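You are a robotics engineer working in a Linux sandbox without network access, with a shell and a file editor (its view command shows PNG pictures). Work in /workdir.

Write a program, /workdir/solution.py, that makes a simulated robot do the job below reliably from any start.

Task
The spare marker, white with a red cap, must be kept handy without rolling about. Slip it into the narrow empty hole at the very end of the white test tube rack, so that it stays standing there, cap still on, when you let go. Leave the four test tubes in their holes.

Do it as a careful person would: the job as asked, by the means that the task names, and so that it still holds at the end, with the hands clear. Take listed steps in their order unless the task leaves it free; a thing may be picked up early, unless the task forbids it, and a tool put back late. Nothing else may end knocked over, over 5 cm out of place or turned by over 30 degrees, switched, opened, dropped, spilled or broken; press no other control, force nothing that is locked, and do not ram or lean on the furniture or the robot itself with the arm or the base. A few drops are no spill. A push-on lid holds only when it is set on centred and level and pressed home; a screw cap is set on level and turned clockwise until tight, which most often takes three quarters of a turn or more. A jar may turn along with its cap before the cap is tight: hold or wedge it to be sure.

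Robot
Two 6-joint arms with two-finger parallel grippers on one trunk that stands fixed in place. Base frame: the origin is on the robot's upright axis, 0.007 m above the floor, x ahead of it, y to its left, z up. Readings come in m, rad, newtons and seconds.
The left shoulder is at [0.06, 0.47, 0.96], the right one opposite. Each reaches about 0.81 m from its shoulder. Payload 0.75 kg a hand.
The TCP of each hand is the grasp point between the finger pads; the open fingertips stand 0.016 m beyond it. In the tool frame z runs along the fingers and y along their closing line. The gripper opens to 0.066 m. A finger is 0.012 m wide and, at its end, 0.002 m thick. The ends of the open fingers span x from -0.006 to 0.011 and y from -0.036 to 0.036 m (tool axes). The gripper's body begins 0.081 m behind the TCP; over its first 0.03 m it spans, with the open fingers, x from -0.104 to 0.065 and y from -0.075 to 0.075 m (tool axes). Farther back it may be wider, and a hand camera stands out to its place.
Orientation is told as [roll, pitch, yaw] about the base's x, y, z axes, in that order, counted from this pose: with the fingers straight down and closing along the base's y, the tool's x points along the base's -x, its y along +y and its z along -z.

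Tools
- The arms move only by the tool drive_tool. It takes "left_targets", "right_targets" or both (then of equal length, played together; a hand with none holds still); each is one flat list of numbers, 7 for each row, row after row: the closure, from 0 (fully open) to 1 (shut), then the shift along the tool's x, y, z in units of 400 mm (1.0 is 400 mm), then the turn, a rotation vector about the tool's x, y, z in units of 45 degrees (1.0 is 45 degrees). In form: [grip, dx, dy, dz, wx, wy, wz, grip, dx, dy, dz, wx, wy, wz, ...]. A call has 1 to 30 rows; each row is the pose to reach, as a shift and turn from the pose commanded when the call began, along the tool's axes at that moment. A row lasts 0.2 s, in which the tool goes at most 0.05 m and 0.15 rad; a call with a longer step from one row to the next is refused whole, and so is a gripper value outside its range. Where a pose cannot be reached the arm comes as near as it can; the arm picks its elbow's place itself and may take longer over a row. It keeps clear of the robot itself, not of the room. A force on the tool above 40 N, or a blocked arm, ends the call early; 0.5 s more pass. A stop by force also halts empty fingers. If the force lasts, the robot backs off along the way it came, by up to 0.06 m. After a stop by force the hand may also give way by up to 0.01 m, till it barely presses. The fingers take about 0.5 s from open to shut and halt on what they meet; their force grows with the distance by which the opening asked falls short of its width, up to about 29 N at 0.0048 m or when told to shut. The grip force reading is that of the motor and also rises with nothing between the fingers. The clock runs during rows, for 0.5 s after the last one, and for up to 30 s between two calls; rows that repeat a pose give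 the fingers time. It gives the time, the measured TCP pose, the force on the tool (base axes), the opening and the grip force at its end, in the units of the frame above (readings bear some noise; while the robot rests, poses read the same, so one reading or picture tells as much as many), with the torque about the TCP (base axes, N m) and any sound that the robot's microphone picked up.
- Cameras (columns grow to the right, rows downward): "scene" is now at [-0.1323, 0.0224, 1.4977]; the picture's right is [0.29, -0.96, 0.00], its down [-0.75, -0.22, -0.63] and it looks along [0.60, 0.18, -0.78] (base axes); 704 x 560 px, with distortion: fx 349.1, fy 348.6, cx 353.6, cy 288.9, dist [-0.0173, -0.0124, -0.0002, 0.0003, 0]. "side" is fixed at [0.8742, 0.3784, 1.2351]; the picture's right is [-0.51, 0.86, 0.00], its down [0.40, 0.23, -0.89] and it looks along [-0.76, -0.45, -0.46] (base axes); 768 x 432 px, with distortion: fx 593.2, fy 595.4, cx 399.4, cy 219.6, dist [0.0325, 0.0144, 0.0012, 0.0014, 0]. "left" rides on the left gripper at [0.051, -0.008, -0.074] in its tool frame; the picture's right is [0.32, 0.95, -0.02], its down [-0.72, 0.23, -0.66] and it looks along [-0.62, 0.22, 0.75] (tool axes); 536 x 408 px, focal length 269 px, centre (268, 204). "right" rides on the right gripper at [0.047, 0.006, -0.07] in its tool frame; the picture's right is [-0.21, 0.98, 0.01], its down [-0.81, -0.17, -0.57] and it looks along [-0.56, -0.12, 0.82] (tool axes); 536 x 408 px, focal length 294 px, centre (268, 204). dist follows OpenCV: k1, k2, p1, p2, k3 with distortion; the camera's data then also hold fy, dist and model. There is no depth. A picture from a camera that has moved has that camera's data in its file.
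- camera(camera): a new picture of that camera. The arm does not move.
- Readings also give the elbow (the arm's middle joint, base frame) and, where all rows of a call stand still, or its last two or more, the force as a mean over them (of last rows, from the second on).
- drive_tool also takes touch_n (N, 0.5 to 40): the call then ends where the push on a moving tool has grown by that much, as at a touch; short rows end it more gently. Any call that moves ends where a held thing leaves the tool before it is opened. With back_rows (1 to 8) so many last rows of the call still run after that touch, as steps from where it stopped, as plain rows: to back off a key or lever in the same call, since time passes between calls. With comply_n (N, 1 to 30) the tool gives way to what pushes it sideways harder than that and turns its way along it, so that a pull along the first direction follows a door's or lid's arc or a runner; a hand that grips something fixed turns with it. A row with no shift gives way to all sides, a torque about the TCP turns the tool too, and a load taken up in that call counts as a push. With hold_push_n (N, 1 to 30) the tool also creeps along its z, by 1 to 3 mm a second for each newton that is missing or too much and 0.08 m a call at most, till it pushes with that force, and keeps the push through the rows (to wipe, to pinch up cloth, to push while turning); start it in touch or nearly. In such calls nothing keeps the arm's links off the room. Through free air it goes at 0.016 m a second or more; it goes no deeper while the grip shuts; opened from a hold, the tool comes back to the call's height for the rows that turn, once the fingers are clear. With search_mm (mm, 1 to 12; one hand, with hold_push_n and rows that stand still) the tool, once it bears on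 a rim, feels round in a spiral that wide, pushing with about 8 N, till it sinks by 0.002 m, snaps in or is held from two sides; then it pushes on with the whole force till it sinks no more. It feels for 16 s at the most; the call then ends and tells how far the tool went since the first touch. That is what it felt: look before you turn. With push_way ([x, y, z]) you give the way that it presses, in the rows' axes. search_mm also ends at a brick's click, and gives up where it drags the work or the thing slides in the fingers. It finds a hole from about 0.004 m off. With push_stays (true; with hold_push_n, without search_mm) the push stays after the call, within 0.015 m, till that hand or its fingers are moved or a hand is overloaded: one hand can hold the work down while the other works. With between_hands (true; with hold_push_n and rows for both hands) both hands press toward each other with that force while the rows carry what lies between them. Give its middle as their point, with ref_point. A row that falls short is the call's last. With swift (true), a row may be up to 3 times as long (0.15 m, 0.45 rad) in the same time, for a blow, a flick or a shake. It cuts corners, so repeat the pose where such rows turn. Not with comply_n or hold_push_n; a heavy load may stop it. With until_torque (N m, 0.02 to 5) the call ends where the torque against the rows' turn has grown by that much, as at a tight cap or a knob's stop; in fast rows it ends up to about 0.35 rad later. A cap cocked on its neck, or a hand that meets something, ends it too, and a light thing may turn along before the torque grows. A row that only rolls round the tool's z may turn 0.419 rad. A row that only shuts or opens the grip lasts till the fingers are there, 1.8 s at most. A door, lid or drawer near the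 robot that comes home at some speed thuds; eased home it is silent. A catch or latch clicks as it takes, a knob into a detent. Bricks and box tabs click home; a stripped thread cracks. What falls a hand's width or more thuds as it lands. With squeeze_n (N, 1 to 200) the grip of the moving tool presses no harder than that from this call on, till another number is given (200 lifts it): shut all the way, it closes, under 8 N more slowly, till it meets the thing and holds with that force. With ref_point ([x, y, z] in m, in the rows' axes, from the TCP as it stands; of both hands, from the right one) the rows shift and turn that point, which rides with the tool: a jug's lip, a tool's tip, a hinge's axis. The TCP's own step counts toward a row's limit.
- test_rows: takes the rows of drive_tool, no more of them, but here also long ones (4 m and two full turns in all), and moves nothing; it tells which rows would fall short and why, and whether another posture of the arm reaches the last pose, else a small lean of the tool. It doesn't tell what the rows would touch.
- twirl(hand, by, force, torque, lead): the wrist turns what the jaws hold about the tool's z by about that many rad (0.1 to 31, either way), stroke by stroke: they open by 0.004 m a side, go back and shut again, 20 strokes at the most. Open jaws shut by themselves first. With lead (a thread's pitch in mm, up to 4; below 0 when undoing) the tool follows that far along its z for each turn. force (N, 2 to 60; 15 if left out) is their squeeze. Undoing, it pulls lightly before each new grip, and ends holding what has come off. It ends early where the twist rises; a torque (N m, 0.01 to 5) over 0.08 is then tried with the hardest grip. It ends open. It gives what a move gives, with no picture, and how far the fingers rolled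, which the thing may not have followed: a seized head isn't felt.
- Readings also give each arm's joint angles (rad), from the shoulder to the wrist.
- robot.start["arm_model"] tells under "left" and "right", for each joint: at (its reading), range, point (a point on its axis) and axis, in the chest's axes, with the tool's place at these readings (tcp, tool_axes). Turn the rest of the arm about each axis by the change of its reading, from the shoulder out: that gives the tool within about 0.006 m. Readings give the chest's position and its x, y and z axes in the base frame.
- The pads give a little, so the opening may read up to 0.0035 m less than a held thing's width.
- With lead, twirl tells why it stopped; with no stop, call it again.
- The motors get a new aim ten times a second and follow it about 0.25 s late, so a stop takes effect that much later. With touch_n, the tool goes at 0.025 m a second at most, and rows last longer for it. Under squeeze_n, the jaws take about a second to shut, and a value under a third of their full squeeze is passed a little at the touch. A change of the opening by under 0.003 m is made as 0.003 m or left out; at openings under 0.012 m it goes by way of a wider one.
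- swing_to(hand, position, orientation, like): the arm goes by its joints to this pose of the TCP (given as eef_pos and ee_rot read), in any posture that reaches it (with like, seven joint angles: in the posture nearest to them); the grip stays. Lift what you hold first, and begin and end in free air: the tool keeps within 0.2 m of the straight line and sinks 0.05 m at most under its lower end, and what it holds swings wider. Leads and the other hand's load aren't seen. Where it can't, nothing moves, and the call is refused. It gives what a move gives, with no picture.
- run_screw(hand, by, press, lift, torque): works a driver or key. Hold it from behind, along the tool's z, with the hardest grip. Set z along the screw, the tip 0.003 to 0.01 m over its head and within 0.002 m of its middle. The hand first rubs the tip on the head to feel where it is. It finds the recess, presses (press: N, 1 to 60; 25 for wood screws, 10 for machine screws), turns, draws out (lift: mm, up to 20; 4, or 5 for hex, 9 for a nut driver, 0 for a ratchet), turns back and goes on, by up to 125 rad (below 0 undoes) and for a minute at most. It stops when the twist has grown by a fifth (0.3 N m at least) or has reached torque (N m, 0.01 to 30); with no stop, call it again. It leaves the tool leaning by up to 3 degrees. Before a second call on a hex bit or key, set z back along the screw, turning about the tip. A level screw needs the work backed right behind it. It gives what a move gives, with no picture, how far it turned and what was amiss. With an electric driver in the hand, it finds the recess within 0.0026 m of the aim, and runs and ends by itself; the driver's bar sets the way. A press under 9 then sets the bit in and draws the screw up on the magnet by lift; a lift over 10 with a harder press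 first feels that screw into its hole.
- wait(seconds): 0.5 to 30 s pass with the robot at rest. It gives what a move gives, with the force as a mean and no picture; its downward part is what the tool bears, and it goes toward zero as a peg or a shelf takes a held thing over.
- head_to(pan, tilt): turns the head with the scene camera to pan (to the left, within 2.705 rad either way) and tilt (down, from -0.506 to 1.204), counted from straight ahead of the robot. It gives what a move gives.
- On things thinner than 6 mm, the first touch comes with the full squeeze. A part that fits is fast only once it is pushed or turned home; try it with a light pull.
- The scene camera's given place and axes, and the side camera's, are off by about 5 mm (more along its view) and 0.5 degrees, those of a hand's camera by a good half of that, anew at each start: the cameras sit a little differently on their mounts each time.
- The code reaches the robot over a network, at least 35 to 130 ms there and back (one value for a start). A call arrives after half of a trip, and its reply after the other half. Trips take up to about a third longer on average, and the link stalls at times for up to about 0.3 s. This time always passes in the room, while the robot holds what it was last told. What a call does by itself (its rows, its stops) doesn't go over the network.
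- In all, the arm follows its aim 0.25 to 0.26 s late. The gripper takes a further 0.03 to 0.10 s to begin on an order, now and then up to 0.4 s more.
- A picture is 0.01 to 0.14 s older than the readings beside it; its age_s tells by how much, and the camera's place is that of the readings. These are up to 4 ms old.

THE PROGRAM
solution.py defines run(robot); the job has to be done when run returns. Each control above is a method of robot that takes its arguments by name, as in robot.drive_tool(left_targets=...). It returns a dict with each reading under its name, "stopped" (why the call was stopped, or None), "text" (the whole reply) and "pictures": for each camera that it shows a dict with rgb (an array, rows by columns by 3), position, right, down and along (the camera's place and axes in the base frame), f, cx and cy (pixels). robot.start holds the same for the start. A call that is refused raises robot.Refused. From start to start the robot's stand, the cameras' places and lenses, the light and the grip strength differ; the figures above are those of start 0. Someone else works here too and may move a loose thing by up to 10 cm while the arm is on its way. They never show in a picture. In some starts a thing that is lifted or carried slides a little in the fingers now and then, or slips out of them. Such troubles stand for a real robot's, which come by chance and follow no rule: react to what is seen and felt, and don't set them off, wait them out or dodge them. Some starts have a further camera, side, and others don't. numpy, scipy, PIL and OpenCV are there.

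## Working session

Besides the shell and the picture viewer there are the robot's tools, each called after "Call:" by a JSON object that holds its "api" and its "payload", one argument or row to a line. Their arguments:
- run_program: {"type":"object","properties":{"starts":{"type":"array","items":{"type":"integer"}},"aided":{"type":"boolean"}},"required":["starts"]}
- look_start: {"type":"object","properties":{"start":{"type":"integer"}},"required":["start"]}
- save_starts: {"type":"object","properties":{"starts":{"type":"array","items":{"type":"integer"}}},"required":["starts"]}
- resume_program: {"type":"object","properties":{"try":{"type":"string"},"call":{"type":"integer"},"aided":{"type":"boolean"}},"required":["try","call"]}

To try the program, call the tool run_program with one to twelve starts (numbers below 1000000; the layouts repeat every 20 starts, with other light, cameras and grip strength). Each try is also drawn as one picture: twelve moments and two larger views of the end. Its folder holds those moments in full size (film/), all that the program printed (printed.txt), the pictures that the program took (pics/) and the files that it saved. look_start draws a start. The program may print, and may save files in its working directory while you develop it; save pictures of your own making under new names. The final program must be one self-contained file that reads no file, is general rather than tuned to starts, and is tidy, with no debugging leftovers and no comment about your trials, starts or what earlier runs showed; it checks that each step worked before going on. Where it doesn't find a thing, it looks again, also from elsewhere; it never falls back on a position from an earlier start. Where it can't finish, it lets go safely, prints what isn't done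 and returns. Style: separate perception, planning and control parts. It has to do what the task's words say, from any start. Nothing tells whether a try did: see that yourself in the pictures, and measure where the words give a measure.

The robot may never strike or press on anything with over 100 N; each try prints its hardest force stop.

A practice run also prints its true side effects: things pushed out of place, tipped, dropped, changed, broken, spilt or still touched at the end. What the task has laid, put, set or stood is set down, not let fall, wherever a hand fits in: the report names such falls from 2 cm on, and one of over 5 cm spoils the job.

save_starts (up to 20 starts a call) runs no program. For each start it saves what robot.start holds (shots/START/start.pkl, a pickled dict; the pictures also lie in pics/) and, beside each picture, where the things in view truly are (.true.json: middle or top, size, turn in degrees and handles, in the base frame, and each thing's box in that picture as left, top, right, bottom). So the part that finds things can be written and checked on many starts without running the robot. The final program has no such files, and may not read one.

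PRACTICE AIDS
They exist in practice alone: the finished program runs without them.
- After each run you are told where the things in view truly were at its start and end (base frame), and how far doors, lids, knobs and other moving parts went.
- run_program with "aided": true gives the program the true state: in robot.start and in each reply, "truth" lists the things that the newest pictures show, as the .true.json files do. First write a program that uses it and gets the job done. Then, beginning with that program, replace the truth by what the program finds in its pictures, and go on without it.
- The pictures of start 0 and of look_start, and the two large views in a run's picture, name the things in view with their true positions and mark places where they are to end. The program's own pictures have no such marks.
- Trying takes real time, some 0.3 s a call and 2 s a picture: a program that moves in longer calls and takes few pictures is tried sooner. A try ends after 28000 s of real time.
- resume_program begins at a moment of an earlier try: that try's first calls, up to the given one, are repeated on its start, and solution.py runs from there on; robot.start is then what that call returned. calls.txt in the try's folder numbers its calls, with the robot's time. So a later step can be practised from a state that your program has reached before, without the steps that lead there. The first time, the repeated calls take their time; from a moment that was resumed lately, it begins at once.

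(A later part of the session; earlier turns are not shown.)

```bash
cd /workdir && cat src/4_planning.py src/5_control.py
```

```text
# ---------------------------------------------------------------------------
# Planning
# ---------------------------------------------------------------------------

GRASP_TILTS = np.array([25, 17, 35]) * DEG
FULL_OPENING = 0.066
LOOSE_OPENING = 0.038
SAFE_HEIGHT = 0.26
ABOVE_HOLE = 0.035
VIEW_PLACES = ((34 * DEG, 0.225), (38 * DEG, 0.27), (27 * DEG, 0.26), (25 * DEG, 0.32))

Approach = namedtuple("Approach", "cost azimuth viewpoints")
Roles = namedtuple("Roles", "cost holder watcher tilt azimuth")


class Kinematics:
    """Joint angles of one arm for a tool pose, and back."""

    def __init__(self, model, chest):
        self.start = np.array(model["at"], float)
        self.limits = np.array(model["range"], float)
        self.points = chest.to_world(model["point"])
        self.axes = unit(np.array(model["axis"]) @ chest.R.T)
        self.tool = chest @ Pose(np.array(model["tcp"]), rot(rotvec(np.array(model["tool_axes"]).T)))
        self.shoulder, elbow, wrist = self.points[[1, 3, 5]]
        self.upper_arm, self.forearm = elbow - self.shoulder, wrist - elbow
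        self.wrist_in_tool = self.tool.to_local(wrist)

    def pose(self, joints):
        pose = self.tool
        for point, axis, angle in list(zip(self.points, self.axes, joints - self.start))[::-1]:
            turn = rot(axis * angle)
            pose = Pose(point - turn @ point, turn) @ pose
        return pose

    def stretch(self, pose):
        """Distance from shoulder to wrist, as a share of the most there can be."""
        reach = np.linalg.norm(pose.to_world(self.wrist_in_tool) - self.shoulder)
        return reach / (np.linalg.norm(self.upper_arm) + np.linalg.norm(self.forearm))

    def joints(self, pose):
        """The elbow-up posture with the wrist bent the positive way."""
        a, change = self.axes, np.zeros(7)
        reach = pose.to_world(self.wrist_in_tool) - self.shoulder
        upper, fore = np.linalg.norm([self.upper_arm, self.forearm], axis=1)
        bend = np.arccos(np.clip((reach @ reach - upper ** 2 - fore ** 2) / (2 * upper * fore), -1, 1))
        start_bend = angle_about(a[3], self.upper_arm, self.forearm)
        change[0] = angle_about(a[0], self.upper_arm + self.forearm, reach)
        change[3] = np.sign(start_bend) * bend - start_bend
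        change[1] = angle_about(a[1], self.upper_arm + rot(a[3] * change[3]) @ self.forearm,
                                rot(-a[0] * change[0]) @ reach)
        arm = rot(a[0] * change[0]) @ rot(a[1] * change[1]) @ rot(a[3] * change[3])
        wrist = arm.T @ pose.R @ self.tool.R.T
        change[5] = angle_between(a[4], wrist @ a[6]) - angle_about(a[5], a[4], a[6])
        change[4] = angle_about(a[4], rot(a[5] * change[5]) @ a[6], wrist @ a[6])
        roll = (rot(a[4] * change[4]) @ rot(a[5] * change[5])).T @ wrist
        change[6] = angle_about(a[6], a[5], roll @ a[5])
        return wrap(self.start + change)

    def strain(self, *poses):
        """How awkward the worst of these poses is; infinite if it is out of reach."""
        worst = 0.0
        for pose in poses:
            q, stretch = self.joints(pose), self.stretch(pose)
            room = np.minimum(q - self.limits[:, 0], self.limits[:, 1] - q)[np.ptp(self.limits, axis=1) > 0]
            if not 0.35 < stretch < 0.98 or room.min() < 10 * DEG or q[5] < 15 * DEG:
                return np.inf
            worst = max(worst, (max(0.0, stretch - 0.8) / 0.1) ** 3 + (max(0.0, 0.6 - q[5]) / 0.3) ** 2)
        return worst

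    def raised(self, pose, height):
        """The pose lifted toward a height, as far as the arm reaches with ease."""
        while pose.p[2] < height - 0.005 and self.strain(pose.shifted(UP * 0.01)) < 4.5:
            pose = pose.shifted(UP * 0.01)
        return pose

    def swing(self, start, goal):
        """Tool poses along the straight way in joint space."""
        first, last = self.joints(start), self.joints(goal)
        n = int(np.max(np.abs(last - first) / [0.05, 0.06, 1, 0.08, 0.11, 0.11, 0.11])) + 1
        return [self.pose(first + (last - first) * k / n) for k in range(1, n)] + [goal]


def leaning_tool(direction, tilt):
    """Tool axes with the fingers tilted from straight down toward an azimuth."""
    ahead = heading(direction)
    return frame(ahead * np.sin(tilt) - UP * np.cos(tilt), -ahead - UP * np.tan(tilt))


def park_pose(arm, bench):
    shoulder = arm.kinematics.shoulder
    place = np.array([shoulder[0] + 0.24, 0.7 * shoulder[1], bench + SAFE_HEIGHT + 0.02])
    return Pose(place, leaning_tool(0.0, 0.0))


def grip(tilt):
    """The marker's pose in the tool frame: its cap between the fingertips, which lean toward the tail."""
    axis = np.array([np.cos(tilt), 0.0, -np.sin(tilt)])
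    depth = 0.016 + 0.011 * np.tan(tilt) - MARKER_RADIUS / np.cos(tilt)
    return Pose(np.array([0.001, 0.0, depth]) - axis * CAP_MIDDLE, frame(axis, -UP))


def grasp_pose(marker, tilt):
    """The tool pose that takes a lying marker, with the fingertips on the bench."""
    return Pose(marker.tail, frame(marker.axis, UP)) @ grip(tilt).inverse()


def in_hand(tool, marker):
    """The marker's pose in the tool frame, its y along the fingers' closing line."""
    axis = marker.axis @ tool.R
    return Pose(tool.to_local(marker.tail), frame(axis, np.cross([0, 1.0, 0], axis)))


def upright_pose(held, tail, direction):
    """The tool pose that stands the held marker's tail there, fingers toward an azimuth."""
    return Pose(tail, frame(UP, -heading(direction))) @ held.inverse()


def waiting_pose(held, rack, direction):
    """The tool pose that holds the marker upright a little short of the rack."""
    aside = rack.pose.R[:, 0] * 0.015 - heading(direction) * 0.035
    return upright_pose(held, rack.hole + UP * (ABOVE_HOLE + 0.005) + aside, direction)


def view_pose(arm, target, direction, elevation, distance):
    """The tool pose whose camera sees the target between the open fingertips."""
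    eye = arm.camera.p
    sight = unit(np.array([0.013, 0.0, 0.016]) - eye)
    axes = leaning_tool(0.0, np.pi / 2 - elevation - np.arctan2(-sight[0], sight[2]))
    axes = rot(UP * (direction - azimuth(axes @ sight))) @ axes
    return Pose(target - axes @ (eye + sight * distance), axes)


def hand_balls(pose, opening, held=None):
    """Balls (x, y, z, radius) that cover a hand and the marker in it."""
    balls = [(0.05, 0, -0.08, 0.03), (-0.075, 0, -0.105, 0.032), (-0.04, 0, -0.12, 0.03),
             (0, 0, -0.1, 0.035), (0, 0, -0.15, 0.04), (0, 0, -0.2, 0.045)]
    for side in (-1, 1):
        y = side * opening / 2
        balls += [(0.002, y, 0.008, 0.01), (0.002, y + side * 0.005, -0.012, 0.012),
                  (0.003, y + side * 0.011, -0.036, 0.018), (0, y + side * 0.016, -0.066, 0.024),
                  (0, side * 0.055, -0.096, 0.026)]
    if held is not None:
        balls += [(*held.to_world(UP * z), 0.01) for z in np.linspace(0.008, MARKER_LENGTH - 0.008, 8)]
    balls = np.array(balls)
    return np.c_[pose.to_world(balls[:, :3]), balls[:, 3]]


def tube_balls(rack):
    centres = [(x, 0, z) for x in HOLE_PLACES[:4] for z in np.linspace(0.005, TUBE_RISE - 0.005, 6)]
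    return np.c_[rack.place(centres), np.full(len(centres), 0.012)]


def rack_balls(rack):
    centres = [(x, 0, z) for x in HOLE_PLACES for z in (-0.02, -0.055)]
    return np.vstack([tube_balls(rack), np.c_[rack.place(centres), np.full(len(centres), 0.032)]])


def gap(balls, others):
    distances = np.linalg.norm(balls[:, None, :3] - others[:, :3], axis=2)
    return np.min(distances - balls[:, 3:] - others[:, 3])


def lowest(balls):
    return np.min(balls[:, 2] - balls[:, 3])


def plan_inspections(arms, rack):
    """Arms and poses for a look at the rack's holes and tubes, easiest first."""
    across = rack.pose.R[:, 1] * np.sign(rack.pose.R[0, 1])
    options = []
    for arm, aside in itertools.product(arms, np.arange(-60, 61, 20) * DEG):
        pose = view_pose(arm, rack.pose.p + UP * 0.04, azimuth(across) + aside, 53 * DEG, 0.235)
        options.append((arm.kinematics.strain(pose) + aside ** 2, arm, pose))
    return [(arm, pose) for cost, arm, pose in sorted(options, key=lambda o: o[0]) if np.isfinite(cost)]


def plan_searches(arms, rack):
    """Arms and poses for looks at the bench all round the rack, from above the glassware."""
    for arm, y, x in itertools.product(arms, (0.3, 0.15, 0.0), (0.35, 0.5)):
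        target = np.array([x, np.copysign(y, arm.kinematics.shoulder[1]), rack.bench])
        poses = [view_pose(arm, target, azimuth(target - arm.kinematics.shoulder), e, 0.3 / np.sin(e))
                 for e in np.array([65, 55, 45]) * DEG]
        pose = min(poses, key=arm.kinematics.strain)
        if np.isfinite(arm.kinematics.strain(pose)):
            yield arm, pose


def plan_first_look(arm, marker):
    """The tool pose that shows the whole lying marker, from over its cap end."""
    middle = marker.place(UP * MARKER_LENGTH * 0.6)
    poses = [view_pose(arm, middle, azimuth(-marker.axis), elevation * DEG, distance)
             for elevation, distance in ((55, 0.185), (50, 0.17), (62, 0.17), (42, 0.18))]
    return min(poses, key=lambda pose: max(arm.kinematics.strain(pose), 2.0))


def grasp_cost(arm, marker, tilt, rack):
    pose = grasp_pose(marker, tilt)
    room = min(gap(hand_balls(pose.shifted(UP * h), LOOSE_OPENING), rack_balls(rack)) for h in (0, 0.04, 0.08))
    if room < 0:
        return np.inf
    return arm.kinematics.strain(pose, pose.shifted(UP * 0.06)) + 100 * max(0.0, 0.03 - room)


def plan_viewpoints(cameras, direction, hover, seated):
    """Cost and two of the camera poses: one to triangulate from, then one to watch from the side."""
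    first, last = [], []
    for cost, look, pose, balls in cameras:
        apart = abs(wrap(look - direction))
        if 40 * DEG < apart < 145 * DEG and gap(balls, hover) > 0.025:
            first.append((cost, look, pose))
            if gap(balls, seated) > 0.025:
                last.append((cost + ((apart - np.pi / 2) / (25 * DEG)) ** 2, look, pose))
    pairs = [(a[0] + b[0] + (35 * DEG / (a[1] - b[1])) ** 2, (a[2], b[2]))
             for a, b in itertools.product(first, last) if 24 * DEG < abs(a[1] - b[1]) < 61 * DEG]
    return min(pairs, key=lambda p: p[0], default=(np.inf, None))


def plan_approach(holder, watcher, held, rack):
    """From which side the hand brings the marker to the hole, and from where that is watched."""
    cameras = []
    for look, (elevation, distance) in itertools.product(np.arange(-100, 101, 5) * DEG, VIEW_PLACES):
        pose = view_pose(watcher, rack.hole, look, elevation, distance)
        cost = 0.5 * watcher.kinematics.strain(pose) + 12 * (distance - VIEW_PLACES[0][1])
        if np.isfinite(cost) and heading(look) @ rack.pose.R[:, 0] < 0.75:
            cameras.append((cost, look, pose, hand_balls(pose, FULL_OPENING)))
    best = Approach(np.inf, None, None)
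    for direction in np.arange(-85, 86, 5) * DEG:
        hover, seated = (upright_pose(held, rack.hole + UP * h, direction) for h in (ABOVE_HOLE, -HOLE_DEPTH))
        hand = hand_balls(seated, LOOSE_OPENING)
        over_tubes = max(0.0, heading(direction) @ rack.pose.R[:, 0])
        cost = 1.5 * holder.kinematics.strain(hover, seated) + 10 * over_tubes ** 2
        if cost < best.cost and gap(hand, tube_balls(rack)) > 0.01 and lowest(hand) > rack.bench + 0.015:
            coming = [hand_balls(pose, 0.016, held) for pose in (hover, waiting_pose(held, rack, direction))]
            more, viewpoints = plan_viewpoints(cameras, direction, np.vstack(coming), hand)
            if cost + more < best.cost:
                best = Approach(cost + more, direction, viewpoints)
    return best


def plan_roles(arms, marker, rack):
    """Which hand holds and which watches. A hand that cannot finish may still pass the marker on."""
    options = []
    for (holder, watcher), tilt in itertools.product(itertools.permutations(arms), GRASP_TILTS):
        cost = 0.0 if marker.upright else grasp_cost(holder, marker, tilt, rack)
        if np.isfinite(cost):
            approach = plan_approach(holder, watcher, grip(tilt), rack)
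            cost += approach.cost if marker.upright else min(approach.cost, 100.0)
            cost += 8 * abs(tilt - GRASP_TILTS[0]) + 2 * holder.failures
            options.append(Roles(cost, holder, watcher, tilt, approach.azimuth))
    return min((o for o in options if np.isfinite(o.cost)), key=lambda o: o.cost, default=None)


def plan_rest(arm, home, tilt, rack):
    """The tool pose that lays the marker down near to where it was first found."""
    options = []
    for aside in np.arange(-0.2, 0.201, 0.02):
        marker = Marker(home.pose.shifted([0.0, aside, 0.0]))
        pose = grasp_pose(marker, tilt)
        room = gap(hand_balls(pose, LOOSE_OPENING, grip(tilt)), rack_balls(rack))
        cost = grasp_cost(arm, marker, tilt, rack) + 1000 * max(0.0, 0.03 - room)
        options.append((cost + 20 * abs(pose.p[1]) + 5 * abs(aside), pose))
    return min(options, key=lambda o: o[0])[1]


def plan_route(arm, goal, rack, held=None):
    """The lowest way to a pose that keeps well clear of the rack and the bench."""
    start, obstacles, route = arm.pose, rack_balls(rack), None
    wanted = min(0.035, *(gap(hand_balls(end, arm.opening, held), obstacles) - 0.005 for end in (start, goal)))
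    for height in rack.bench + np.arange(0.13, SAFE_HEIGHT + 0.06, 0.03):
        up, over = (arm.kinematics.raised(end, height) for end in (start, goal))
        swing = arm.kinematics.swing(up, over)
        route = start.steps_to(up, 0.02, 0.1) + swing + over.steps_to(goal, 0.02, 0.1)
        balls = np.vstack([hand_balls(pose, arm.opening, held) for pose in swing])
        if gap(balls, obstacles) > wanted and lowest(balls) > rack.bench + 0.07:
            break
    return route


# ---------------------------------------------------------------------------
# Control
# ---------------------------------------------------------------------------

FINGERS_DOWN = np.diag([-1.0, 1.0, -1.0])
JOINT_PLAY = np.array([0.002, 0.016, 0.0, 0.0055, 0.0, 0.001, 0.0])
JOINT_SAG = np.array([0.0, 0.008, 0.0, 0.003, 0.0, 0.004, 0.0])


class Link:
    """The robot and its newest readings."""

    def __init__(self, robot):
        self.robot, self.readings = robot, dict(robot.start)
        self.heard_pop = False

    def call(self, control, **arguments):
        try:
            reply = getattr(self.robot, control)(**arguments)
        except self.robot.Refused as refusal:
            raise Setback(f"{control} was refused: {refusal}") from refusal
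        self.readings.update(reply)
        self.heard_pop |= any(line.startswith("heard") and "pop" in line for line in reply["text"].splitlines())
        return reply

    def view(self, camera):
        return View(self.call("camera", camera=camera)["pictures"][camera])


class Arm:
    """One arm. Commands are offset by the lag that friction and sag cause in each joint."""

    def __init__(self, link, name):
        self.link, self.name = link, name
        start = link.robot.start
        chest = Pose(np.array(start["chest position"]), np.array(start["chest axes"], float).T)
        self.kinematics = Kinematics(start["arm_model"][name], chest)
        self.camera = self.pose.inverse() @ View(start["pictures"][name]).pose
        self.command = self.pose
        self.closure = 0.0
        self.sag = JOINT_SAG.copy()
        self.failures = 0

    def _reading(self, key):
        return np.array(self.link.readings[f"{self.name}_{key}"], float)

    @property
    def pose(self):
        axes = Rotation.from_euler("xyz", self._reading("ee_rot")).as_matrix() @ FINGERS_DOWN
        return Pose(self._reading("eef_pos"), axes)

    @property
    def opening(self):
        return float(self._reading("gripper_width"))

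    @property
    def holds_marker(self):
        return self.closure == 1.0 and 0.009 < self.opening < 0.021

    def view(self):
        return self.link.view(self.name)

    def _lag(self):
        return wrap(self.kinematics.joints(self.pose) - self.kinematics.joints(self.command))

    def _drive(self, commands):
        steps = [step for a, b in zip([self.command] + commands, commands) for step in a.steps_to(b, 0.045, 0.14)]
        for first in range(0, len(steps), 30):
            chunk, rows = steps[first:first + 30], []
            for step in chunk:
                change = self.command.inverse() @ step
                rows += [self.closure, *(change.p / 0.4), *(rotvec(change.R) / (45 * DEG))]
            reply = self.link.call("drive_tool", **{f"{self.name}_targets": [float(v) for v in rows]})
            fell_short = "approached as far" in reply["text"] or np.linalg.norm(self.pose.p - chunk[-1].p) > 0.04
            if reply["stopped"] or fell_short:
                self.command = self.pose
                raise Setback(reply["stopped"] or f"the {self.name} arm fell short of its goal")
            self.command = chunk[-1]

    def follow(self, path):
        """Take the measured pose along a list of poses."""
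        before = last = self.kinematics.joints(self.pose)
        lag, commands = self._lag(), []
        for pose in path:
            joints = self.kinematics.joints(pose)
            move = wrap(joints - last)
            way = np.sign(move) * (np.abs(move) > 0.0025) * (JOINT_PLAY > 0)
            edge = self.sag - way * JOINT_PLAY
            lag = np.where(way * (lag - edge) > 0, edge, lag)
            plain, offset = self.kinematics.pose(joints), self.kinematics.pose(joints - lag)
            commands.append(Pose(pose.p + offset.p - plain.p, offset.R @ plain.R.T @ pose.R))
            last = np.where(way != 0, joints, last)
        self._drive(commands)
        moved = wrap(self.kinematics.joints(self.pose) - before)
        if len(path) > 3:
            sliding = (np.abs(move) > 0.006) & (np.abs(moved) > 0.03)
            self.sag += 0.5 * sliding * (self._lag() + np.sign(move) * JOINT_PLAY - self.sag)

    def move(self, goal, step=0.02):
        self.follow(self.pose.steps_to(goal, step, 0.08))

    def nudge(self, goal, point, rise=None):
        """One fine step of a point of the tool toward its goal; small errors are only partly undone."""
        pose = self.pose
        error = goal.to_world(point) - pose.to_world(point)
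        spin = rotvec(goal.R @ pose.R.T)
        shift = flat(error) * np.interp(np.linalg.norm(flat(error)), (0.0015, 0.006), (0.55, 1.0))
        shift[2] = error[2] if rise is None else rise
        axes = rot(spin * np.interp(np.linalg.norm(spin), (DEG, 3 * DEG), (0.4, 1.0))) @ pose.R
        self.move(Pose(pose.to_world(point) + shift - axes @ point, axes), step=0.008)

    def lower(self, goal, point, step=0.003):
        """Lower a point of the tool to its goal in steps. True if it came to rest on something."""
        shortfall = 0.0
        for _ in range(60):
            height = self.pose.to_world(point)[2]
            left = height - goal.to_world(point)[2]
            if left < 0.001:
                return False
            drop = min(step, max(left, 0.003))
            self.nudge(goal, point, -drop)
            missed = drop - (height - self.pose.to_world(point)[2])
            if missed > 0.6 * drop and missed + shortfall > 0.004:
                self._drive([self.command.shifted(UP * 0.6 * (missed + shortfall))])
                return True
            shortfall = missed
        raise Setback(f"the {self.name} hand does not come down")

    def set_opening(self, width):
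        self.closure = float(np.clip(1 - width / FULL_OPENING, 0, 1))
        self._drive([self.command] * 3)
```

```bash
cd /workdir && cat src/6_task.py; cat dev/faults.py dev/modes.py
```

```text
# ---------------------------------------------------------------------------
# The job
# ---------------------------------------------------------------------------

ATTEMPTS = 9
HEAD_POSES = ((0.0, 0.92), (0.5, 0.85), (-0.5, 0.85), (0.0, 1.15))
SWIVELS = np.arange(-18, 45.1, 1.5)


def levelled(view, body, rack):
    """Where a body is, once the camera's lean that the rack betrays is taken out."""
    turn = turn_onto(rack.pose.R[:, 2], UP)
    return type(body)(Pose(view.pose.p - turn @ view.pose.p, turn) @ body.pose)


class Watch:
    """Keeps track, by the free hand's camera, of the held marker and the rack."""

    def __init__(self, holder, watcher, held, rack):
        self.holder, self.watcher = holder, watcher
        self.held, self.rack = held, rack.copy()
        self.scale = 1.0
        self.camera_error = self.eye = None

    @property
    def marker(self):
        return Marker(self.holder.pose @ self.held, self.scale)

    @property
    def height(self):
        return self.marker.tail[2] - self.rack.hole[2]

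    def centred(self, slack):
        marker = self.marker
        aside = np.abs(self.rack.localise(marker.tail)[:2] - [HOLE_PLACES[-1], 0]).max()
        return aside < 0.0008 * slack and angle_between(marker.axis, UP) < 1.2 * DEG * slack

    def _look(self):
        if not self.holder.holds_marker:
            raise Setback("the marker has left the fingers")
        return self.watcher.view()

    def register(self):
        """A picture whose camera is placed by the rack that it shows."""
        view = self._look()
        seen = find_rack_near(view, self.rack)
        if seen is None or np.linalg.norm(levelled(view, seen, seen).hole - self.rack.hole) > 0.04:
            raise Setback("the rack is not where it was")
        self.camera_error = self.rack.pose @ seen.pose.inverse()
        view.pose = self.camera_error @ view.pose
        return view

    def acquire(self):
        """Find both things afresh in one picture."""
        view, expected = self.register(), self.marker
        marker = find_marker_again(view, expected, expected.pose.R[:, 1], SWIVELS)
        if marker is None:
            raise Setback("the held marker is not seen")
        self.held = in_hand(self.holder.pose, marker)
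        return view

    def triangulate(self, views):
        """Fit the marker and the cameras to pictures from two places, the newest last."""
        marker, read = self.marker, self.camera_error.inverse() @ views[-1].pose
        fit = Fit({marker: freedom(0.02, (5, 5, 0), 0.02, 0.5), **{view: freedom(0.01, 3) for view in views}})
        fit.align([(view, marker, self.rack) for view in views], (12, 6))
        fit.align([(view, *pair) for view in views for pair in ((marker, self.rack), (self.rack, marker))],
                  (3, 2, 1.5, 1.5))
        if not all(self._shows_both(view, marker) for view in views):
            raise Setback("the two views of the marker disagree")
        self.held, self.scale = in_hand(self.holder.pose, marker), marker.scale
        self.camera_error = views[-1].pose @ read.inverse()

    def _shows_both(self, view, marker):
        return clarity(view, self.rack, marker) > CLEAR_RACK and clarity(view, marker, self.rack) > CLEAR_MARKER

    def track(self, sideways=0.0003):
        """Follow both things through a new picture; the fingers fix the marker sideways."""
        view, marker = self._look(), self.marker
        read = view.pose
        view.pose = self.camera_error @ read
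        Fit({view: freedom(0.0005, 0.15), self.rack: freedom((0.003, 0.003, 0), (0, 0, 2))}).align(
            [(view, self.rack, marker)], (4, 3, 2, 1.5, 1.5))
        tail_hidden = self.rack.hides(view.pose.p, marker.place(np.outer((0, PLUG_LENGTH), UP))).all()
        slack = freedom((0.0005 if tail_hidden else 0.004, sideways, 0.006),
                        (sideways / CAP_MIDDLE / DEG, 0.3 if tail_hidden else 3, 0), bloom=0.5)
        Fit({marker: slack}).align([(view, marker, self.rack)], (14, 8, 4, 2, 2))
        if clarity(view, marker, self.rack) < 1.2 * CLEAR_MARKER:
            slid = find_marker_near(view, self.marker, marker.pose.R[:, 1], SWIVELS, slack, behind=self.rack)
            if slid and clarity(view, slid, self.rack) > clarity(view, marker, self.rack) + 0.1:
                marker = slid
        if not self._shows_both(view, marker):
            raise Setback("lost sight of the marker or the rack")
        self.held = in_hand(self.holder.pose, marker)
        self.camera_error, self.eye = view.pose @ read.inverse(), view.pose.p
        return view

    def rests_at(self, height):
        """Correct the marker's place along the line of sight by the height at which it was felt to rest."""
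        marker = self.marker
        if abs(self.height - height) < 0.003:
            sight = marker.tail - self.eye
            moved = marker.pose.shifted(sight * (height - self.height) / sight[2])
            self.held = in_hand(self.holder.pose, Marker(moved))


class Job:
    """The steps of the job, each checked before the next."""

    def __init__(self, robot):
        self.link = Link(robot)
        self.arms = [Arm(self.link, "left"), Arm(self.link, "right")]
        self.holder = self.watcher = self.tilt = None
        self.rack = self.rack_from_head = self.home = None

    def go(self, arm, goal):
        held = grip(self.tilt) if arm.holds_marker else None
        arm.follow(plan_route(arm, goal, self.rack, held) if self.rack else arm.kinematics.swing(arm.pose, goal))

    def park(self, arm):
        bench = self.rack.bench if self.rack else max(a.pose.p[2] for a in self.arms) - SAFE_HEIGHT
        goal = park_pose(arm, bench)
        if np.linalg.norm(arm.pose.p - goal.p) > 0.06:
            self.go(arm, goal)

    def views(self):
        """Pictures of the bench from ever more places."""
        for pan, tilt in HEAD_POSES:
            self.link.call("head_to", pan=pan, tilt=tilt)
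            yield self.link.view("scene")
        if "side" in self.link.robot.start["pictures"]:
            yield self.link.view("side")
        for arm, pose in plan_searches(self.arms, self.rack) if self.rack else ():
            self.go(arm, pose)
            view = arm.view()
            self.park(arm)
            yield view

    def survey(self):
        """Find the rack and the marker, be it on the bench or in the rack."""
        for arm in self.arms:
            self.park(arm)
        marker, inspected = None, False
        for view in self.views():
            marker = marker or find_lying_marker(view)
            self.home = self.home or marker
            if self.home and not inspected:
                self.rack_from_head = find_rack_on_bench(view, self.home.tail[2] - MARKER_RADIUS)
                if self.rack_from_head:
                    marker, inspected = self.inspect_rack() or marker, True
            if marker and inspected:
                return marker
        raise Setback("the rack is not found" if marker else "the marker is not found")

    def inspect_rack(self):
        """Place the rack and tell its empty end by a hand camera; returns the marker if it stands in it."""
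        seen = self.rack_from_head.pose
        along = seen.R[:, 0] * (np.sign(seen.R[:, 0] @ self.rack.pose.R[:, 0]) if self.rack else 1)
        self.rack = Rack(Pose(seen.p, frame(UP, along)))
        for arm, pose in plan_inspections(self.arms, self.rack)[:4]:
            self.go(arm, pose)
            view = arm.view()
            self.park(arm)
            rack = find_rack_near(view, self.rack)
            rack = rack and point_to_empty_end(view, rack)
            if rack:
                self.rack = levelled(view, rack, rack)
                marker = find_standing_marker(view, rack)
                return marker and levelled(view, marker, rack)
        raise Setback("the empty end of the rack is not found")

    def check_rack_unmoved(self):
        rack = find_rack_on_bench(self.link.view("scene"), self.home.tail[2] - MARKER_RADIUS)
        if rack and np.linalg.norm(flat(rack.pose.p - self.rack_from_head.pose.p)) > 0.03:
            raise Setback("the rack has been moved")

    def close_in(self, marker, pose_for, hinge):
        """Bring the open fingers to a pose that follows from the marker, as their own camera sees it."""
        arm = self.holder
        for _ in range(4):
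            arm.move(pose_for(marker))
            marker = find_marker_again(arm.view(), marker, hinge)
            if marker is None:
                raise Setback("the marker is not where it was")
            if np.linalg.norm(flat(pose_for(marker).p - arm.pose.p)) < 0.006:
                return marker
        raise Setback("the marker does not lie still")

    def shut(self):
        self.holder.set_opening(0.0)
        if not self.holder.holds_marker:
            raise Setback("the fingers missed the marker")

    def pick_from_bench(self, marker):
        arm = self.holder
        for _ in range(3):
            self.go(arm, plan_first_look(arm, marker))
            view = arm.view()
            expected, marker = marker, find_lying_marker(view) or find_marker_again(view, marker, UP)
            if marker is None or not np.isfinite(grasp_cost(arm, marker, self.tilt, self.rack)):
                raise Setback("the marker is not where it was")
            if np.linalg.norm(marker.tail - expected.tail) < 0.05:
                break
        arm.set_opening(LOOSE_OPENING + 0.004)
        marker = self.close_in(marker, lambda m: grasp_pose(m, self.tilt).shifted(UP * 0.028), UP)
        grasp = grasp_pose(marker, self.tilt)
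        arm.move(grasp.shifted(UP * 0.01), step=0.008)
        if not arm.lower(grasp.shifted(-UP * 0.015), np.zeros(3)):
            raise Setback("the fingers did not feel the bench")
        self.shut()
        arm.move(grasp.shifted(UP * 0.025), step=0.008)

    def pick_from_rack(self, marker, direction):
        """Draw the marker out of a hole in which it does not belong or is not seated."""
        def astride(marker, back=0.0):
            pose = Pose(marker.tail, frame(marker.axis, -heading(direction))) @ grip(self.tilt).inverse()
            return pose.shifted(-back * pose.R[:, 2])

        arm = self.holder
        self.go(arm, astride(marker, 0.08))
        arm.set_opening(LOOSE_OPENING)
        marker = self.close_in(marker, lambda m: astride(m, 0.035), arm.pose.R[:, 2])
        arm.move(astride(marker), step=0.008)
        arm.nudge(astride(marker), np.zeros(3))
        self.shut()
        arm.move(arm.pose.shifted(marker.axis * (HOLE_DEPTH + ABOVE_HOLE)), step=0.006)

    def put_down(self):
        arm = self.holder
        rest = plan_rest(arm, self.home, self.tilt, self.rack)
        self.go(arm, rest.shifted(UP * 0.04))
        if not arm.lower(rest.shifted(-UP * 0.04), np.zeros(3)):
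            raise Setback("the fingers did not feel the bench")
        arm.set_opening(LOOSE_OPENING)
        arm.move(rest.shifted(UP * 0.06), step=0.01)

    def bring_over_hole(self, approach):
        """Turn the marker upright, bring it over the hole and measure where it is from two sides."""
        holder, watcher, rack = self.holder, self.watcher, self.rack
        watch = Watch(holder, watcher, grip(self.tilt), rack)
        waiting = waiting_pose(watch.held, rack, approach.azimuth)
        self.go(holder, waiting.shifted(-0.05 * heading(approach.azimuth)))
        self.check_rack_unmoved()
        holder.move(waiting)
        first, second = approach.viewpoints
        self.go(watcher, first)
        watch.acquire()
        hover, seated = (upright_pose(watch.held, rack.hole + UP * h, approach.azimuth) for h in (0.022, -HOLE_DEPTH))
        if max(holder.kinematics.stretch(hover), holder.kinematics.stretch(seated)) > 0.99:
            raise Setback("the hole cannot be reached with this grip")
        holder.move(hover, step=0.008)
        views = [watch.track(sideways=0.004)]
        watcher.move(second)
        views.append(watch.register())
        watch.triangulate(views)
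        return watch

    def thread(self, watch, direction, depth):
        """Centre the tail over the hole in the plate at this depth and pass it through."""
        def goal(height):
            return upright_pose(watch.held, watch.rack.hole + UP * (height - depth), direction), watch.held.p

        for _ in range(6):
            self.holder.lower(*goal(0.009), step=0.007)
            for patience in np.arange(1, 2, 0.08):
                if watch.centred(patience) and watch.height + depth > 0.002:
                    watch.track()
                    if watch.centred(patience + 0.25):
                        break
                self.holder.nudge(*goal(0.007), rise=None if watch.height + depth < 0.004 else 0.0)
            blocked = self.holder.lower(*goal(-0.009), step=0.004)
            watch.track()
            if watch.height + depth < -0.004:
                return
            if blocked:
                watch.rests_at(-depth)
        raise Setback("the marker does not go into the hole")

    def insert(self):
        holder = self.holder
        approach = plan_approach(holder, self.watcher, grip(self.tilt), self.rack)
        if approach.viewpoints is None:
            raise Setback("this hand cannot reach the hole")
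        watch = self.bring_over_hole(approach)
        try:
            for depth in (0.0, SHELF_DEPTH):
                self.thread(watch, approach.azimuth, depth)
            floor = watch.rack.hole - UP * (HOLE_DEPTH + 0.004)
            holder.lower(upright_pose(watch.held, floor, approach.azimuth), watch.held.p)
            watch.track()
            if not watch.marker.seated_in(watch.rack):
                raise Setback("the marker is not seated")
        except Setback:
            holder.move(holder.pose.shifted(UP * max(0.0, ABOVE_HOLE - watch.height)), step=0.006)
            raise
        holder.set_opening(LOOSE_OPENING)
        holder.move(holder.pose.shifted(0.06 * UP - 0.05 * heading(approach.azimuth)), step=0.008)
        holder.set_opening(FULL_OPENING)
        self.park(self.watcher)

    def attempt(self):
        """One round of looking and working. True if the look shows the job done."""
        marker = self.survey()
        if marker.seated_in(self.rack):
            return True
        roles = plan_roles(self.arms, marker, self.rack)
        if roles is None:
            raise Setback("no hand reaches the marker")
        _, self.holder, self.watcher, self.tilt, direction = roles
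        if marker.upright:
            self.pick_from_rack(marker, direction)
        else:
            self.pick_from_bench(marker)
        self.insert()
        return False

    def free_hands(self):
        """After a setback: lay the marker down if it is held, and take both hands away."""
        if self.holder is None:
            return
        self.park(self.watcher)
        if self.holder.holds_marker:
            self.holder.failures += 1
            self.put_down()
        self.park(self.holder)
        self.holder.set_opening(FULL_OPENING)


def run(robot):
    job, trouble = Job(robot), "the result could not be confirmed"
    for _ in range(ATTEMPTS):
        try:
            if job.attempt():
                print("The marker stands in the end hole of the rack.")
                break
        except Setback as setback:
            trouble = setback
            print("Starting again:", setback)
            for _ in range(3):
                with contextlib.suppress(Setback):
                    job.free_hands()
                    break
    else:
        print("Not done: the marker is not seen standing in the end hole;", trouble)
    if job.link.heard_pop:
        print("Not sure: a pop was heard, so the cap may have come loose.")

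# fault injection, chosen by the order of tries in the run
def _mode(robot):
    T={t['name']:t for t in robot.start['truth']}
    h=T['sixth rack hole']['top']
    return MODES[min(MODES,key=lambda k:np.hypot(*(np.array(HOLES[k])-h[:2])))]
HOLES={0:(.491,.123),1:(.48,.139),2:(.428,.097),3:(.483,.113),4:(.485,.152),5:(.477,-.014),6:(.422,.025),7:(.446,.122),8:(.466,.019),9:(.422,.123),10:(.419,.055),11:(.436,.13),12:(.43,.084),13:(.438,.141),14:(.503,.072),15:(.433,.051),16:(.403,.149),17:(.432,.13),18:(.431,.167),19:(.432,.135)}
def _once(cls,name,fn):
    old=getattr(cls,name)
    def new(self,*a,**k):
        setattr(cls,name,old); _say('INJECT',name); return fn(self,old,*a,**k)
    setattr(cls,name,new)
def _drop(arm): arm.set_opening(0.03); arm.set_opening(0.0)
_run2=run
def run(robot):
    mode=_mode(robot); print('mode',mode)
    if mode=='putdown':
        def f(j,old,w,d,depth):
            old(j,w,d,depth); raise Setback('injected')
        _once(Job,'thread',f)
    if mode=='fifth':
        def f(j,old,w,d,depth):
            for h in(0.02,0.01,0.008,0.008): j.holder.nudge(upright_pose(w.held,w.rack.place([HOLE_PLACES[-2],0,h]),d),w.held.p)
            j.holder.lower(upright_pose(w.held,w.rack.place([HOLE_PLACES[-2],0,-.075]),d),w.held.p)
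            j.holder.set_opening(0.04); j.holder.move(j.holder.pose.shifted(UP*.06)); j.holder.set_opening(0); raise Setback('injected')
        _once(Job,'thread',f)
    if mode=='drop_wait':
        def f(w,old): _drop(w.holder); return old(w)
        _once(Watch,'acquire',f)
    if mode=='drop_stage':
        def f(j,old): _drop(j.holder); raise Setback('injected')
        _once(Job,'check_rack_unmoved',f)
    if mode=='drop_hover':
        def f(j,old,w,d,depth): _drop(j.holder); raise Setback('injected')
        _once(Job,'thread',f)
    if mode[0]=='lay':
        def f(j,old):
            m=Marker(Pose(np.array([mode[1],mode[2],j.home.tail[2]])+heading(mode[3]*DEG)*.067,frame(-heading(mode[3]*DEG),UP)))
            g=grasp_pose(m,j.tilt); j.go(j.holder,g.shifted(UP*.04)); j.holder.lower(g.shifted(-UP*.04),np.zeros(3)); j.holder.set_opening(.04); raise Setback('injected')
        _once(Job,'insert',f)
    if mode[0]=='pivot':
        def f(j,old):
            a=j.holder; P=a.pose; c=P.to_world([0.005,0,0.016]); R=rot(-P.R[:,1]*mode[1]*DEG)
            g=Pose(c-R@c,R)@P; a.move(g.shifted(UP*.01)); a.lower(g.shifted(-UP*.01),np.zeros(3)); return old(j)
        _once(Job,'shut',f)
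    if mode[0]=='depth':
        def f(j,old,w,d,depth):
            w.track(); m=w.marker; s=unit(m.tail-w.eye); w.held=in_hand(j.holder.pose,Marker(m.pose.shifted(s*mode[1]))); w.scale*=1+mode[1]/np.linalg.norm(m.tail-w.eye); return old(j,w,d,depth)
        _once(Job,'thread',f)
    _run2(robot)
MODES={2:'putdown',6:'fifth',8:'drop_wait',13:'drop_stage',10:('pivot',18),15:('depth',0.005)}
```

```bash
cd /workdir && cat dev/hooks.py dev/lib.py dev/replay.py dev/d.sh dev/sum.py dev/sub.py; ls runs | tail -30
```

```text
import pickle, traceback
np.set_printoptions(precision=1, suppress=True, linewidth=200)
_H=[]; _LOG=[]; _OUT=[]
def _say(*a): _OUT.append(f'[{len(_LOG)-1}] '+' '.join(str(x) for x in a))
class _Rec:
    def __init__(s,r): s.r=r; s.start=r.start; s.Refused=r.Refused; _LOG.clear(); _OUT.clear(); _LOG.append(('start',{},r.start))
    def __getattr__(s,n):
        def f(**kw):
            o=getattr(s.r,n)(**kw); _LOG.append((n,kw,o))
            if o.get('stopped'): _say('STOPPED',o['stopped'])
            for a in('left','right'):
                if a+'_targets' in kw and kw[a+'_targets'][0]==1.0 and o.get('truth'):
                    T=_truth(); P=Pose(np.array(o[a+'_eef_pos']),Rotation.from_euler("xyz",o[a+'_ee_rot']).as_matrix()@FINGERS_DOWN)
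                    c=P.to_local(T['marker cap'])*1e3; m=P.to_local(T['marker'])*1e3; x=np.r_[c,m]
                    if not _H or np.abs(x-_H[-1]).max()>2.5 or o[a+'_finger_force']<20:
                        _H.append(x); _say('  inhand cap',c,'ang',round(np.arctan2(m[2]-c[2],c[0]-m[0])/DEG),'d',round(np.linalg.norm(c-m),1),'f',o[a+'_finger_force'],'t',o['time_s'])
            return o
        return f
def _truth():
    T={}
    for e in _LOG:
        for t in e[2].get('truth') or []:
            c=t.get('centre',t.get('top'))
            if c is None or (t['name'] in('marker','marker cap') and c[0]>0.58 and c[1]<-0.1): continue
            T[t['name']]=np.array(c)
    return T
def _after(cls,name,fn):
    old=getattr(cls,name)
    def new(self,*a,**k):
        r=old(self,*a,**k); fn(self,r,*a); return r
    setattr(cls,name,new)
def _w(name):
    def f(w,r,*a):
        m=w.marker; R=w.rack.pose.R; e=(m.tail-w.rack.hole)@R*1e3; T=_truth(); s=''
        if T:
            ax=unit(T['marker cap']-T['marker']); t=(T['marker']-T['sixth rack hole']-UP*0.071)
            s=f'ERR {(m.tail+m.axis*0.0625-w.rack.hole-t)@R*1e3} {((m.axis-ax)@R/DEG)[:2]}'
        v=r if isinstance(r,View) else a[0][-1]
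        _say(name,e,(m.axis@R/DEG)[:2],f'sc {w.scale:.3f} cl {clarity(v,w.rack,m):.2f} {clarity(v,m,w.rack):.2f}',s)
    return f
for _n in('acquire','triangulate','track'): _after(Watch,_n,_w(_n))
_after(Job,'close_in',lambda j,r,*a:_say('holder',j.holder.name,round(j.tilt/DEG),'cl %.2f'%clarity(View(_LOG[-1][2]['pictures'][j.holder.name]),r)))
_after(Watch,'rests_at',lambda j,r,*a:_say('JAM',a))
_fs=find_standing_marker
def find_standing_marker(v,r):
    m=_fs(v,r); _say('inspect cl %.2f'%clarity(v,r),tube_signs(v,r),*((r.localise(m.tail)*1e3,'%.2f'%clarity(v,m,r)) if m else ())); return m
_after(Arm,'lower',lambda s,r,g,p,*a:_say('lower',r,(s.pose.to_world(p)-g.to_world(p))*1e3,s._reading('wrist_force')))
_si=Setback.__init__
def _sinit(s,*a): _si(s,*a); _say('SETBACK',*a)
Setback.__init__=_sinit
_run=run
def run(robot):
    try: _run(_Rec(robot))
    finally:
        pickle.dump(_LOG,open('log.pkl','wb')); open('dbg.txt','w').write('\n'.join(_OUT)+'\n')
import glob,os,sys,pickle,json,time
_src=''.join(open(f).read() for f in sorted(glob.glob('/workdir/src/[0-9]_*.py')))
open('/workdir/dev/_all.py','w').write(_src)
from _all import *
from mont import mont
from tr import load
np.set_printoptions(precision=2,suppress=True,linewidth=200)
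def true_rack(T):
    t=T['test tube rack']; return Rack(Pose(t['c']+UP*0.0378,frame(UP,heading(t['yaw']*DEG))))
def true_marker(T):
    a=unit(T['marker cap']['c']-T['marker']['c']); return Marker(Pose(T['marker']['c']-a*0.0625,frame(a,UP if abs(a[2])<.7 else [1,0,0])))
def things(lst):
    T={}
    for t in lst:
        c=t.get('centre',t.get('top'))
        if c is None or (t['name'] in('marker','marker cap') and c[0]>0.58 and c[1]<-0.1): continue
        T[t['name']]=dict(t,c=np.array(c))
    return T
def draw(view,bodies,k=3,pad=15,flip=False,gain=150):
    px=np.vstack([Trace(view,b).pixels() for b in bodies])
    lo=np.clip(px.min(0)-pad,0,view.size-30).astype(int); hi=np.clip(px.max(0)+pad,lo+30,view.size).astype(int)
    im=np.clip(view.rgb[lo[1]:hi[1],lo[0]:hi[0]]*gain,0,255).astype(np.uint8)
    k=max(1,int(620/max(im.shape[:2])))
    im=cv2.resize(im,None,fx=k,fy=k,interpolation=cv2.INTER_CUBIC)
    for b in bodies:
        t=Trace(view,b)
        for p,s in zip(t.pixels(),t.support()):
            q=np.clip((p-lo+0.5)*k-0.5,-1e4,1e4)
            cv2.circle(im,(int(round(q[0])),int(round(q[1]))),1,(0,255,0) if s>0.3 else (0,80,255),-1)
    return im[::-1,::-1].copy() if flip else im
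import sys; sys.path.insert(0,'/workdir/dev')
from lib import *
class Replay:
    class Refused(Exception): pass
    def __init__(s,run): s.L=pickle.load(open(f'/workdir/runs/{run}/log.pkl','rb')); s.start=s.L[0][2]; s.i=0
    def __getattr__(s,n):
        def f(**kw):
            s.i+=1; assert s.L[s.i][0]==n,(s.i,n,s.L[s.i][0]); return s.L[s.i][2]
        return f
#!/bin/bash
# brief view of dbg files
cd /workdir; for d in "$@"; do echo "== $d"; grep -v "lower False" runs/$d/dbg.txt | sed -E 's/ +/ /g; s/\[ /[/g; s/ \]/]/g; s/ sc [0-9.]+//' | cut -c1-130; done
import sys,re,pickle,glob,numpy as np
def nums(s): return [float(x) for x in re.findall(r'-?\d+\.?\d*',s)]
for pat in sys.argv[1:]:
  for d in sorted(glob.glob(f'/workdir/runs/{pat}*')):
    t=open(d+'/dbg.txt').read().split('\n'); L=pickle.load(open(d+'/log.pkl','rb'))
    cl=np.array([nums(l.split(' cl ')[1])[:2] for l in t if ' sc ' in l] or [[0,0]])
    err=np.array([nums(l.split('ERR')[1])[:3] for i,l in enumerate(t) if 'ERR' in l and 'acquire' not in l and nums(l)[3]<15] or [[0,0,0]])
    ins=[nums(l)[1] for l in t if 'inspect' in l]; st=[nums(l)[-1] for l in t if 'inspect' in l and len(nums(l))>9]
    hold=[' '.join(l.split()[2:]).replace(' cl','') for l in t if 'holder' in l]
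    F=max(np.linalg.norm(o[a+'_wrist_force']) for n,k,o in L for a in('left','right') if a+'_targets' in k)
    ang=[int(nums(l.split('ang')[1])[0]) for l in t if 'inhand' in l]
    print(d.split('/')[-1],hold,'cl',cl.min(0),'err',np.abs(err).max(0),'insp',min(ins or [0]),st,'F %.0f'%F,'jam',sum('JAM' in l for l in t),'ang',ang,[l[:60] for l in t if 'SETBACK' in l], [l for n,k,o in L[1:] for l in o['text'].split('\n') if l.startswith('heard')])
def sub(f,a,b):
    f='/workdir/'+f; s=open(f).read(); assert s.count(a)==1,(f,a,s.count(a)); open(f,'w').write(s.replace(a,b))
006_start2
007_start0
007_start2
007_start3
007_start4
007_start5
007_start6
007_start7
007_start8
008_start1
009_start0
009_start11
009_start13
009_start18
009_start4
009_start9
010_start110
010_start112
010_start114
010_start115
010_start116
010_start117
010_start119
010_start18
011_start202
011_start206
011_start208
011_start210
011_start213
011_start215
```

View /workdir/start0/pics/000_scene.png

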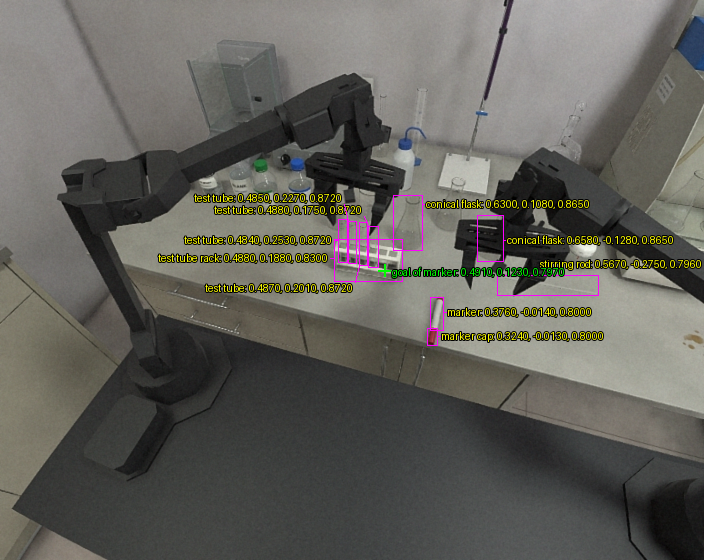

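```bash
cd /workdir && dev/d.sh 011_start202 011_start210 011_start208 011_start213 | grep -v "inspect" | head -150
```

```text
== 011_start202
[12] holder right 25 cl 0.83
[18] lower True [-0.7 0.1 18.4] [-7. -11.1 14.3]
[19] inhand cap [6.8 -3.2 11.2] ang 28 d 53.2 f 32.7 t 32.6
[21] inhand cap [4.7 8.2 4.5] ang 28 d 52.1 f 33.2 t 40.5
[26] acquire [62.1 -9.5 39.7] [3.6 4.7] cl 0.75 0.96 ERR [-0.2 -4.7 0.8] [1.8 0.1]
[28] track [0.8 2.3 17.4] [-0.5 1.] cl 0.68 0.96 ERR [0.5 0.4 0.9] [1.8 0.1]
[30] triangulate [0.7 2.2 17.8] [-1.3 0.4] cl 0.78 0.95 ERR [-0.4 -1.3 1.3] [0.9 0.6]
[30] INJECT thread
[33] track [1. 0.3 6.6] [-0.8 0.1] cl 0.78 0.96 ERR [0.3 -1.6 2.1] [0.2 0.2]
[35] track [0.6 0.4 6.5] [-0.7 0.2] cl 0.78 0.96 ERR [0.1 -1.4 2.] [0.4 0.2]
[39] track [0.1 -0.4 -10.2] [-0.4 0.2] cl 0.77 0.83 ERR [-0.1 -2.2 1.3] [-0.5 1.3]
[39] SETBACK injected
[42] inhand cap [6.7 -1.2 11.7] ang 27 d 52.2 f 33.1 t 81.3
[48] inhand cap [6.3 -2.2 11.5] ang 27 d 52.1 f 33.2 t 87.1
[57] lower True [0.5 1.6 45.4] [-0.5 -1.4 9.7]
[71] holder left 25 cl 0.80
[76] lower True [0.2 -0.5 21.4] [-2. 2.5 11.9]
[77] inhand cap [5.1 12.8 16.2] ang 27 d 52.1 f 33.4 t 131.0
[79] STOPPED stopped in row 7 (left hand): the held thing left the tool; the commanded pose is now the measured one
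[79] inhand cap [51.6 4.1 101.1] ang 121 d 766.1 f 20.1 t 134.3
[79] SETBACK stopped in row 7 (left hand): the held thing left the tool; the commanded pose is now the measured one
[80] inhand cap [14.9 -326.7 258.5] ang 92 d 812.0 f 20.6 t 138.5
[120] SETBACK no hand reaches the marker
[154] SETBACK no hand reaches the marker
[194] SETBACK no hand reaches the marker
[228] SETBACK no hand reaches the marker
[277] SETBACK the marker is not found
[317] SETBACK no hand reaches the marker
[366] SETBACK the marker is not found
== 011_start210
[12] holder right 25 cl 0.83
[18] lower True [-0.2 -0.2 15.] [-4. -1.8 15.3]
[18] INJECT shut
[22] SETBACK the right arm fell short of its goal
[36] holder right 25 cl 0.83
[42] lower True [-0.2 0.8 14.4] [-5.1 -1.9 17.8]
[43] inhand cap [-1.7 2.8 12.3] ang 24 d 52.0 f 31.7 t 76.5
[45] inhand cap [-5.3 -5.4 18.3] ang 24 d 52.0 f 32.2 t 84.4
[49] acquire [54.2 -1.7 24.9] [-1.2 1.8] cl 0.66 0.96 ERR [0.4 -2.1 0.4] [1.7 0.7]
[51] track [0.1 1.3 18.] [-0.5 0.2] cl 0.65 0.96 ERR [0.9 1. 0.5] [0.5 0.6]
[53] triangulate [-0. 1.1 18.3] [-1. -0.2] cl 0.72 0.95 ERR [0.2 0.3 0.8] [-0. 0.2]
[56] track [1.2 0.1 7.] [-0.9 -0.4] cl 0.70 0.95 ERR [-0.2 0.6 0.5] [0.1 0.1]
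[61] track [0.6 -0.9 3.7] [-0.2 0.4] cl 0.71 0.95 ERR [-0.1 0.5 0.2] [-0.2 0.4]
[64] track [0.7 0.8 -8.9] [-0.3 0.1] cl 0.71 0.87 ERR [0.3 0.8 0.6] [-0.3 0.1]
[71] track [0.3 0. -43.7] [-0.1 0.1] cl 0.70 0.90 ERR [-0.2 1.1 -0.2] [-0.6 1.1]
[74] track [-0.6 -0.2 -57.8] [-0.2 0.1] cl 0.70 0.80 ERR [-0.7 2.2 -0.3] [-0.2 0.1]
[79] lower True [-2. 0.8 4.] [-3.1 -1.7 5.5]
[80] track [0.1 -1.9 -71.2] [0.1 0.6] cl 0.69 0.91 ERR [-0.5 0.6 -0.7] [0.1 0.6]
== 011_start208
[12] holder right 25 cl 0.79
[17] lower True [-0.5 -0.9 18.6] [-7.2 -12.9 15.5]
[18] inhand cap [8.8 -7.4 11.9] ang 29 d 52.2 f 33.1 t 33.4
[20] inhand cap [10.2 11.2 0.5] ang 28 d 53.1 f 32.7 t 41.4
[23] INJECT acquire
[25] inhand cap [-92.3 8.8 54.8] ang 27 d 53.0 f 25.9 t 52.0
[25] SETBACK the marker has left the fingers
[27] inhand cap [-174.8 276.8 163.2] ang 90 d 53.0 f 25.7 t 60.4
[33] SETBACK no hand reaches the marker
[39] SETBACK no hand reaches the marker
[45] SETBACK no hand reaches the marker
[51] SETBACK no hand reaches the marker
[57] SETBACK no hand reaches the marker
[63] SETBACK no hand reaches the marker
[69] SETBACK no hand reaches the marker
[75] SETBACK no hand reaches the marker
== 011_start213
[12] holder left 25 cl 0.79
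[18] lower True [-0.3 -0.1 16.9] [-1.1 -3.4 12.3]
[19] inhand cap [6. -0.7 8.] ang 26 d 53.2 f 30.9 t 32.2
[22] inhand cap [7.6 0.7 8.8] ang 27 d 52.0 f 30.8 t 41.1
[22] INJECT check_rack_unmoved
[24] inhand cap [-103.6 0. 63.6] ang 25 d 52.0 f 24.0 t 44.8
[24] SETBACK injected
[26] inhand cap [-97.7 -190.5 120.5] ang 94 d 52.0 f 24.4 t 53.0
[27] inhand cap [-55.4 -196.5 166.2] ang 91 d 52.0 f 24.1 t 54.8
[33] SETBACK no hand reaches the marker
[39] SETBACK no hand reaches the marker
[45] SETBACK no hand reaches the marker
[51] SETBACK no hand reaches the marker
[57] SETBACK no hand reaches the marker
[63] SETBACK no hand reaches the marker
[69] SETBACK no hand reaches the marker
[75] SETBACK no hand reaches the marker
```

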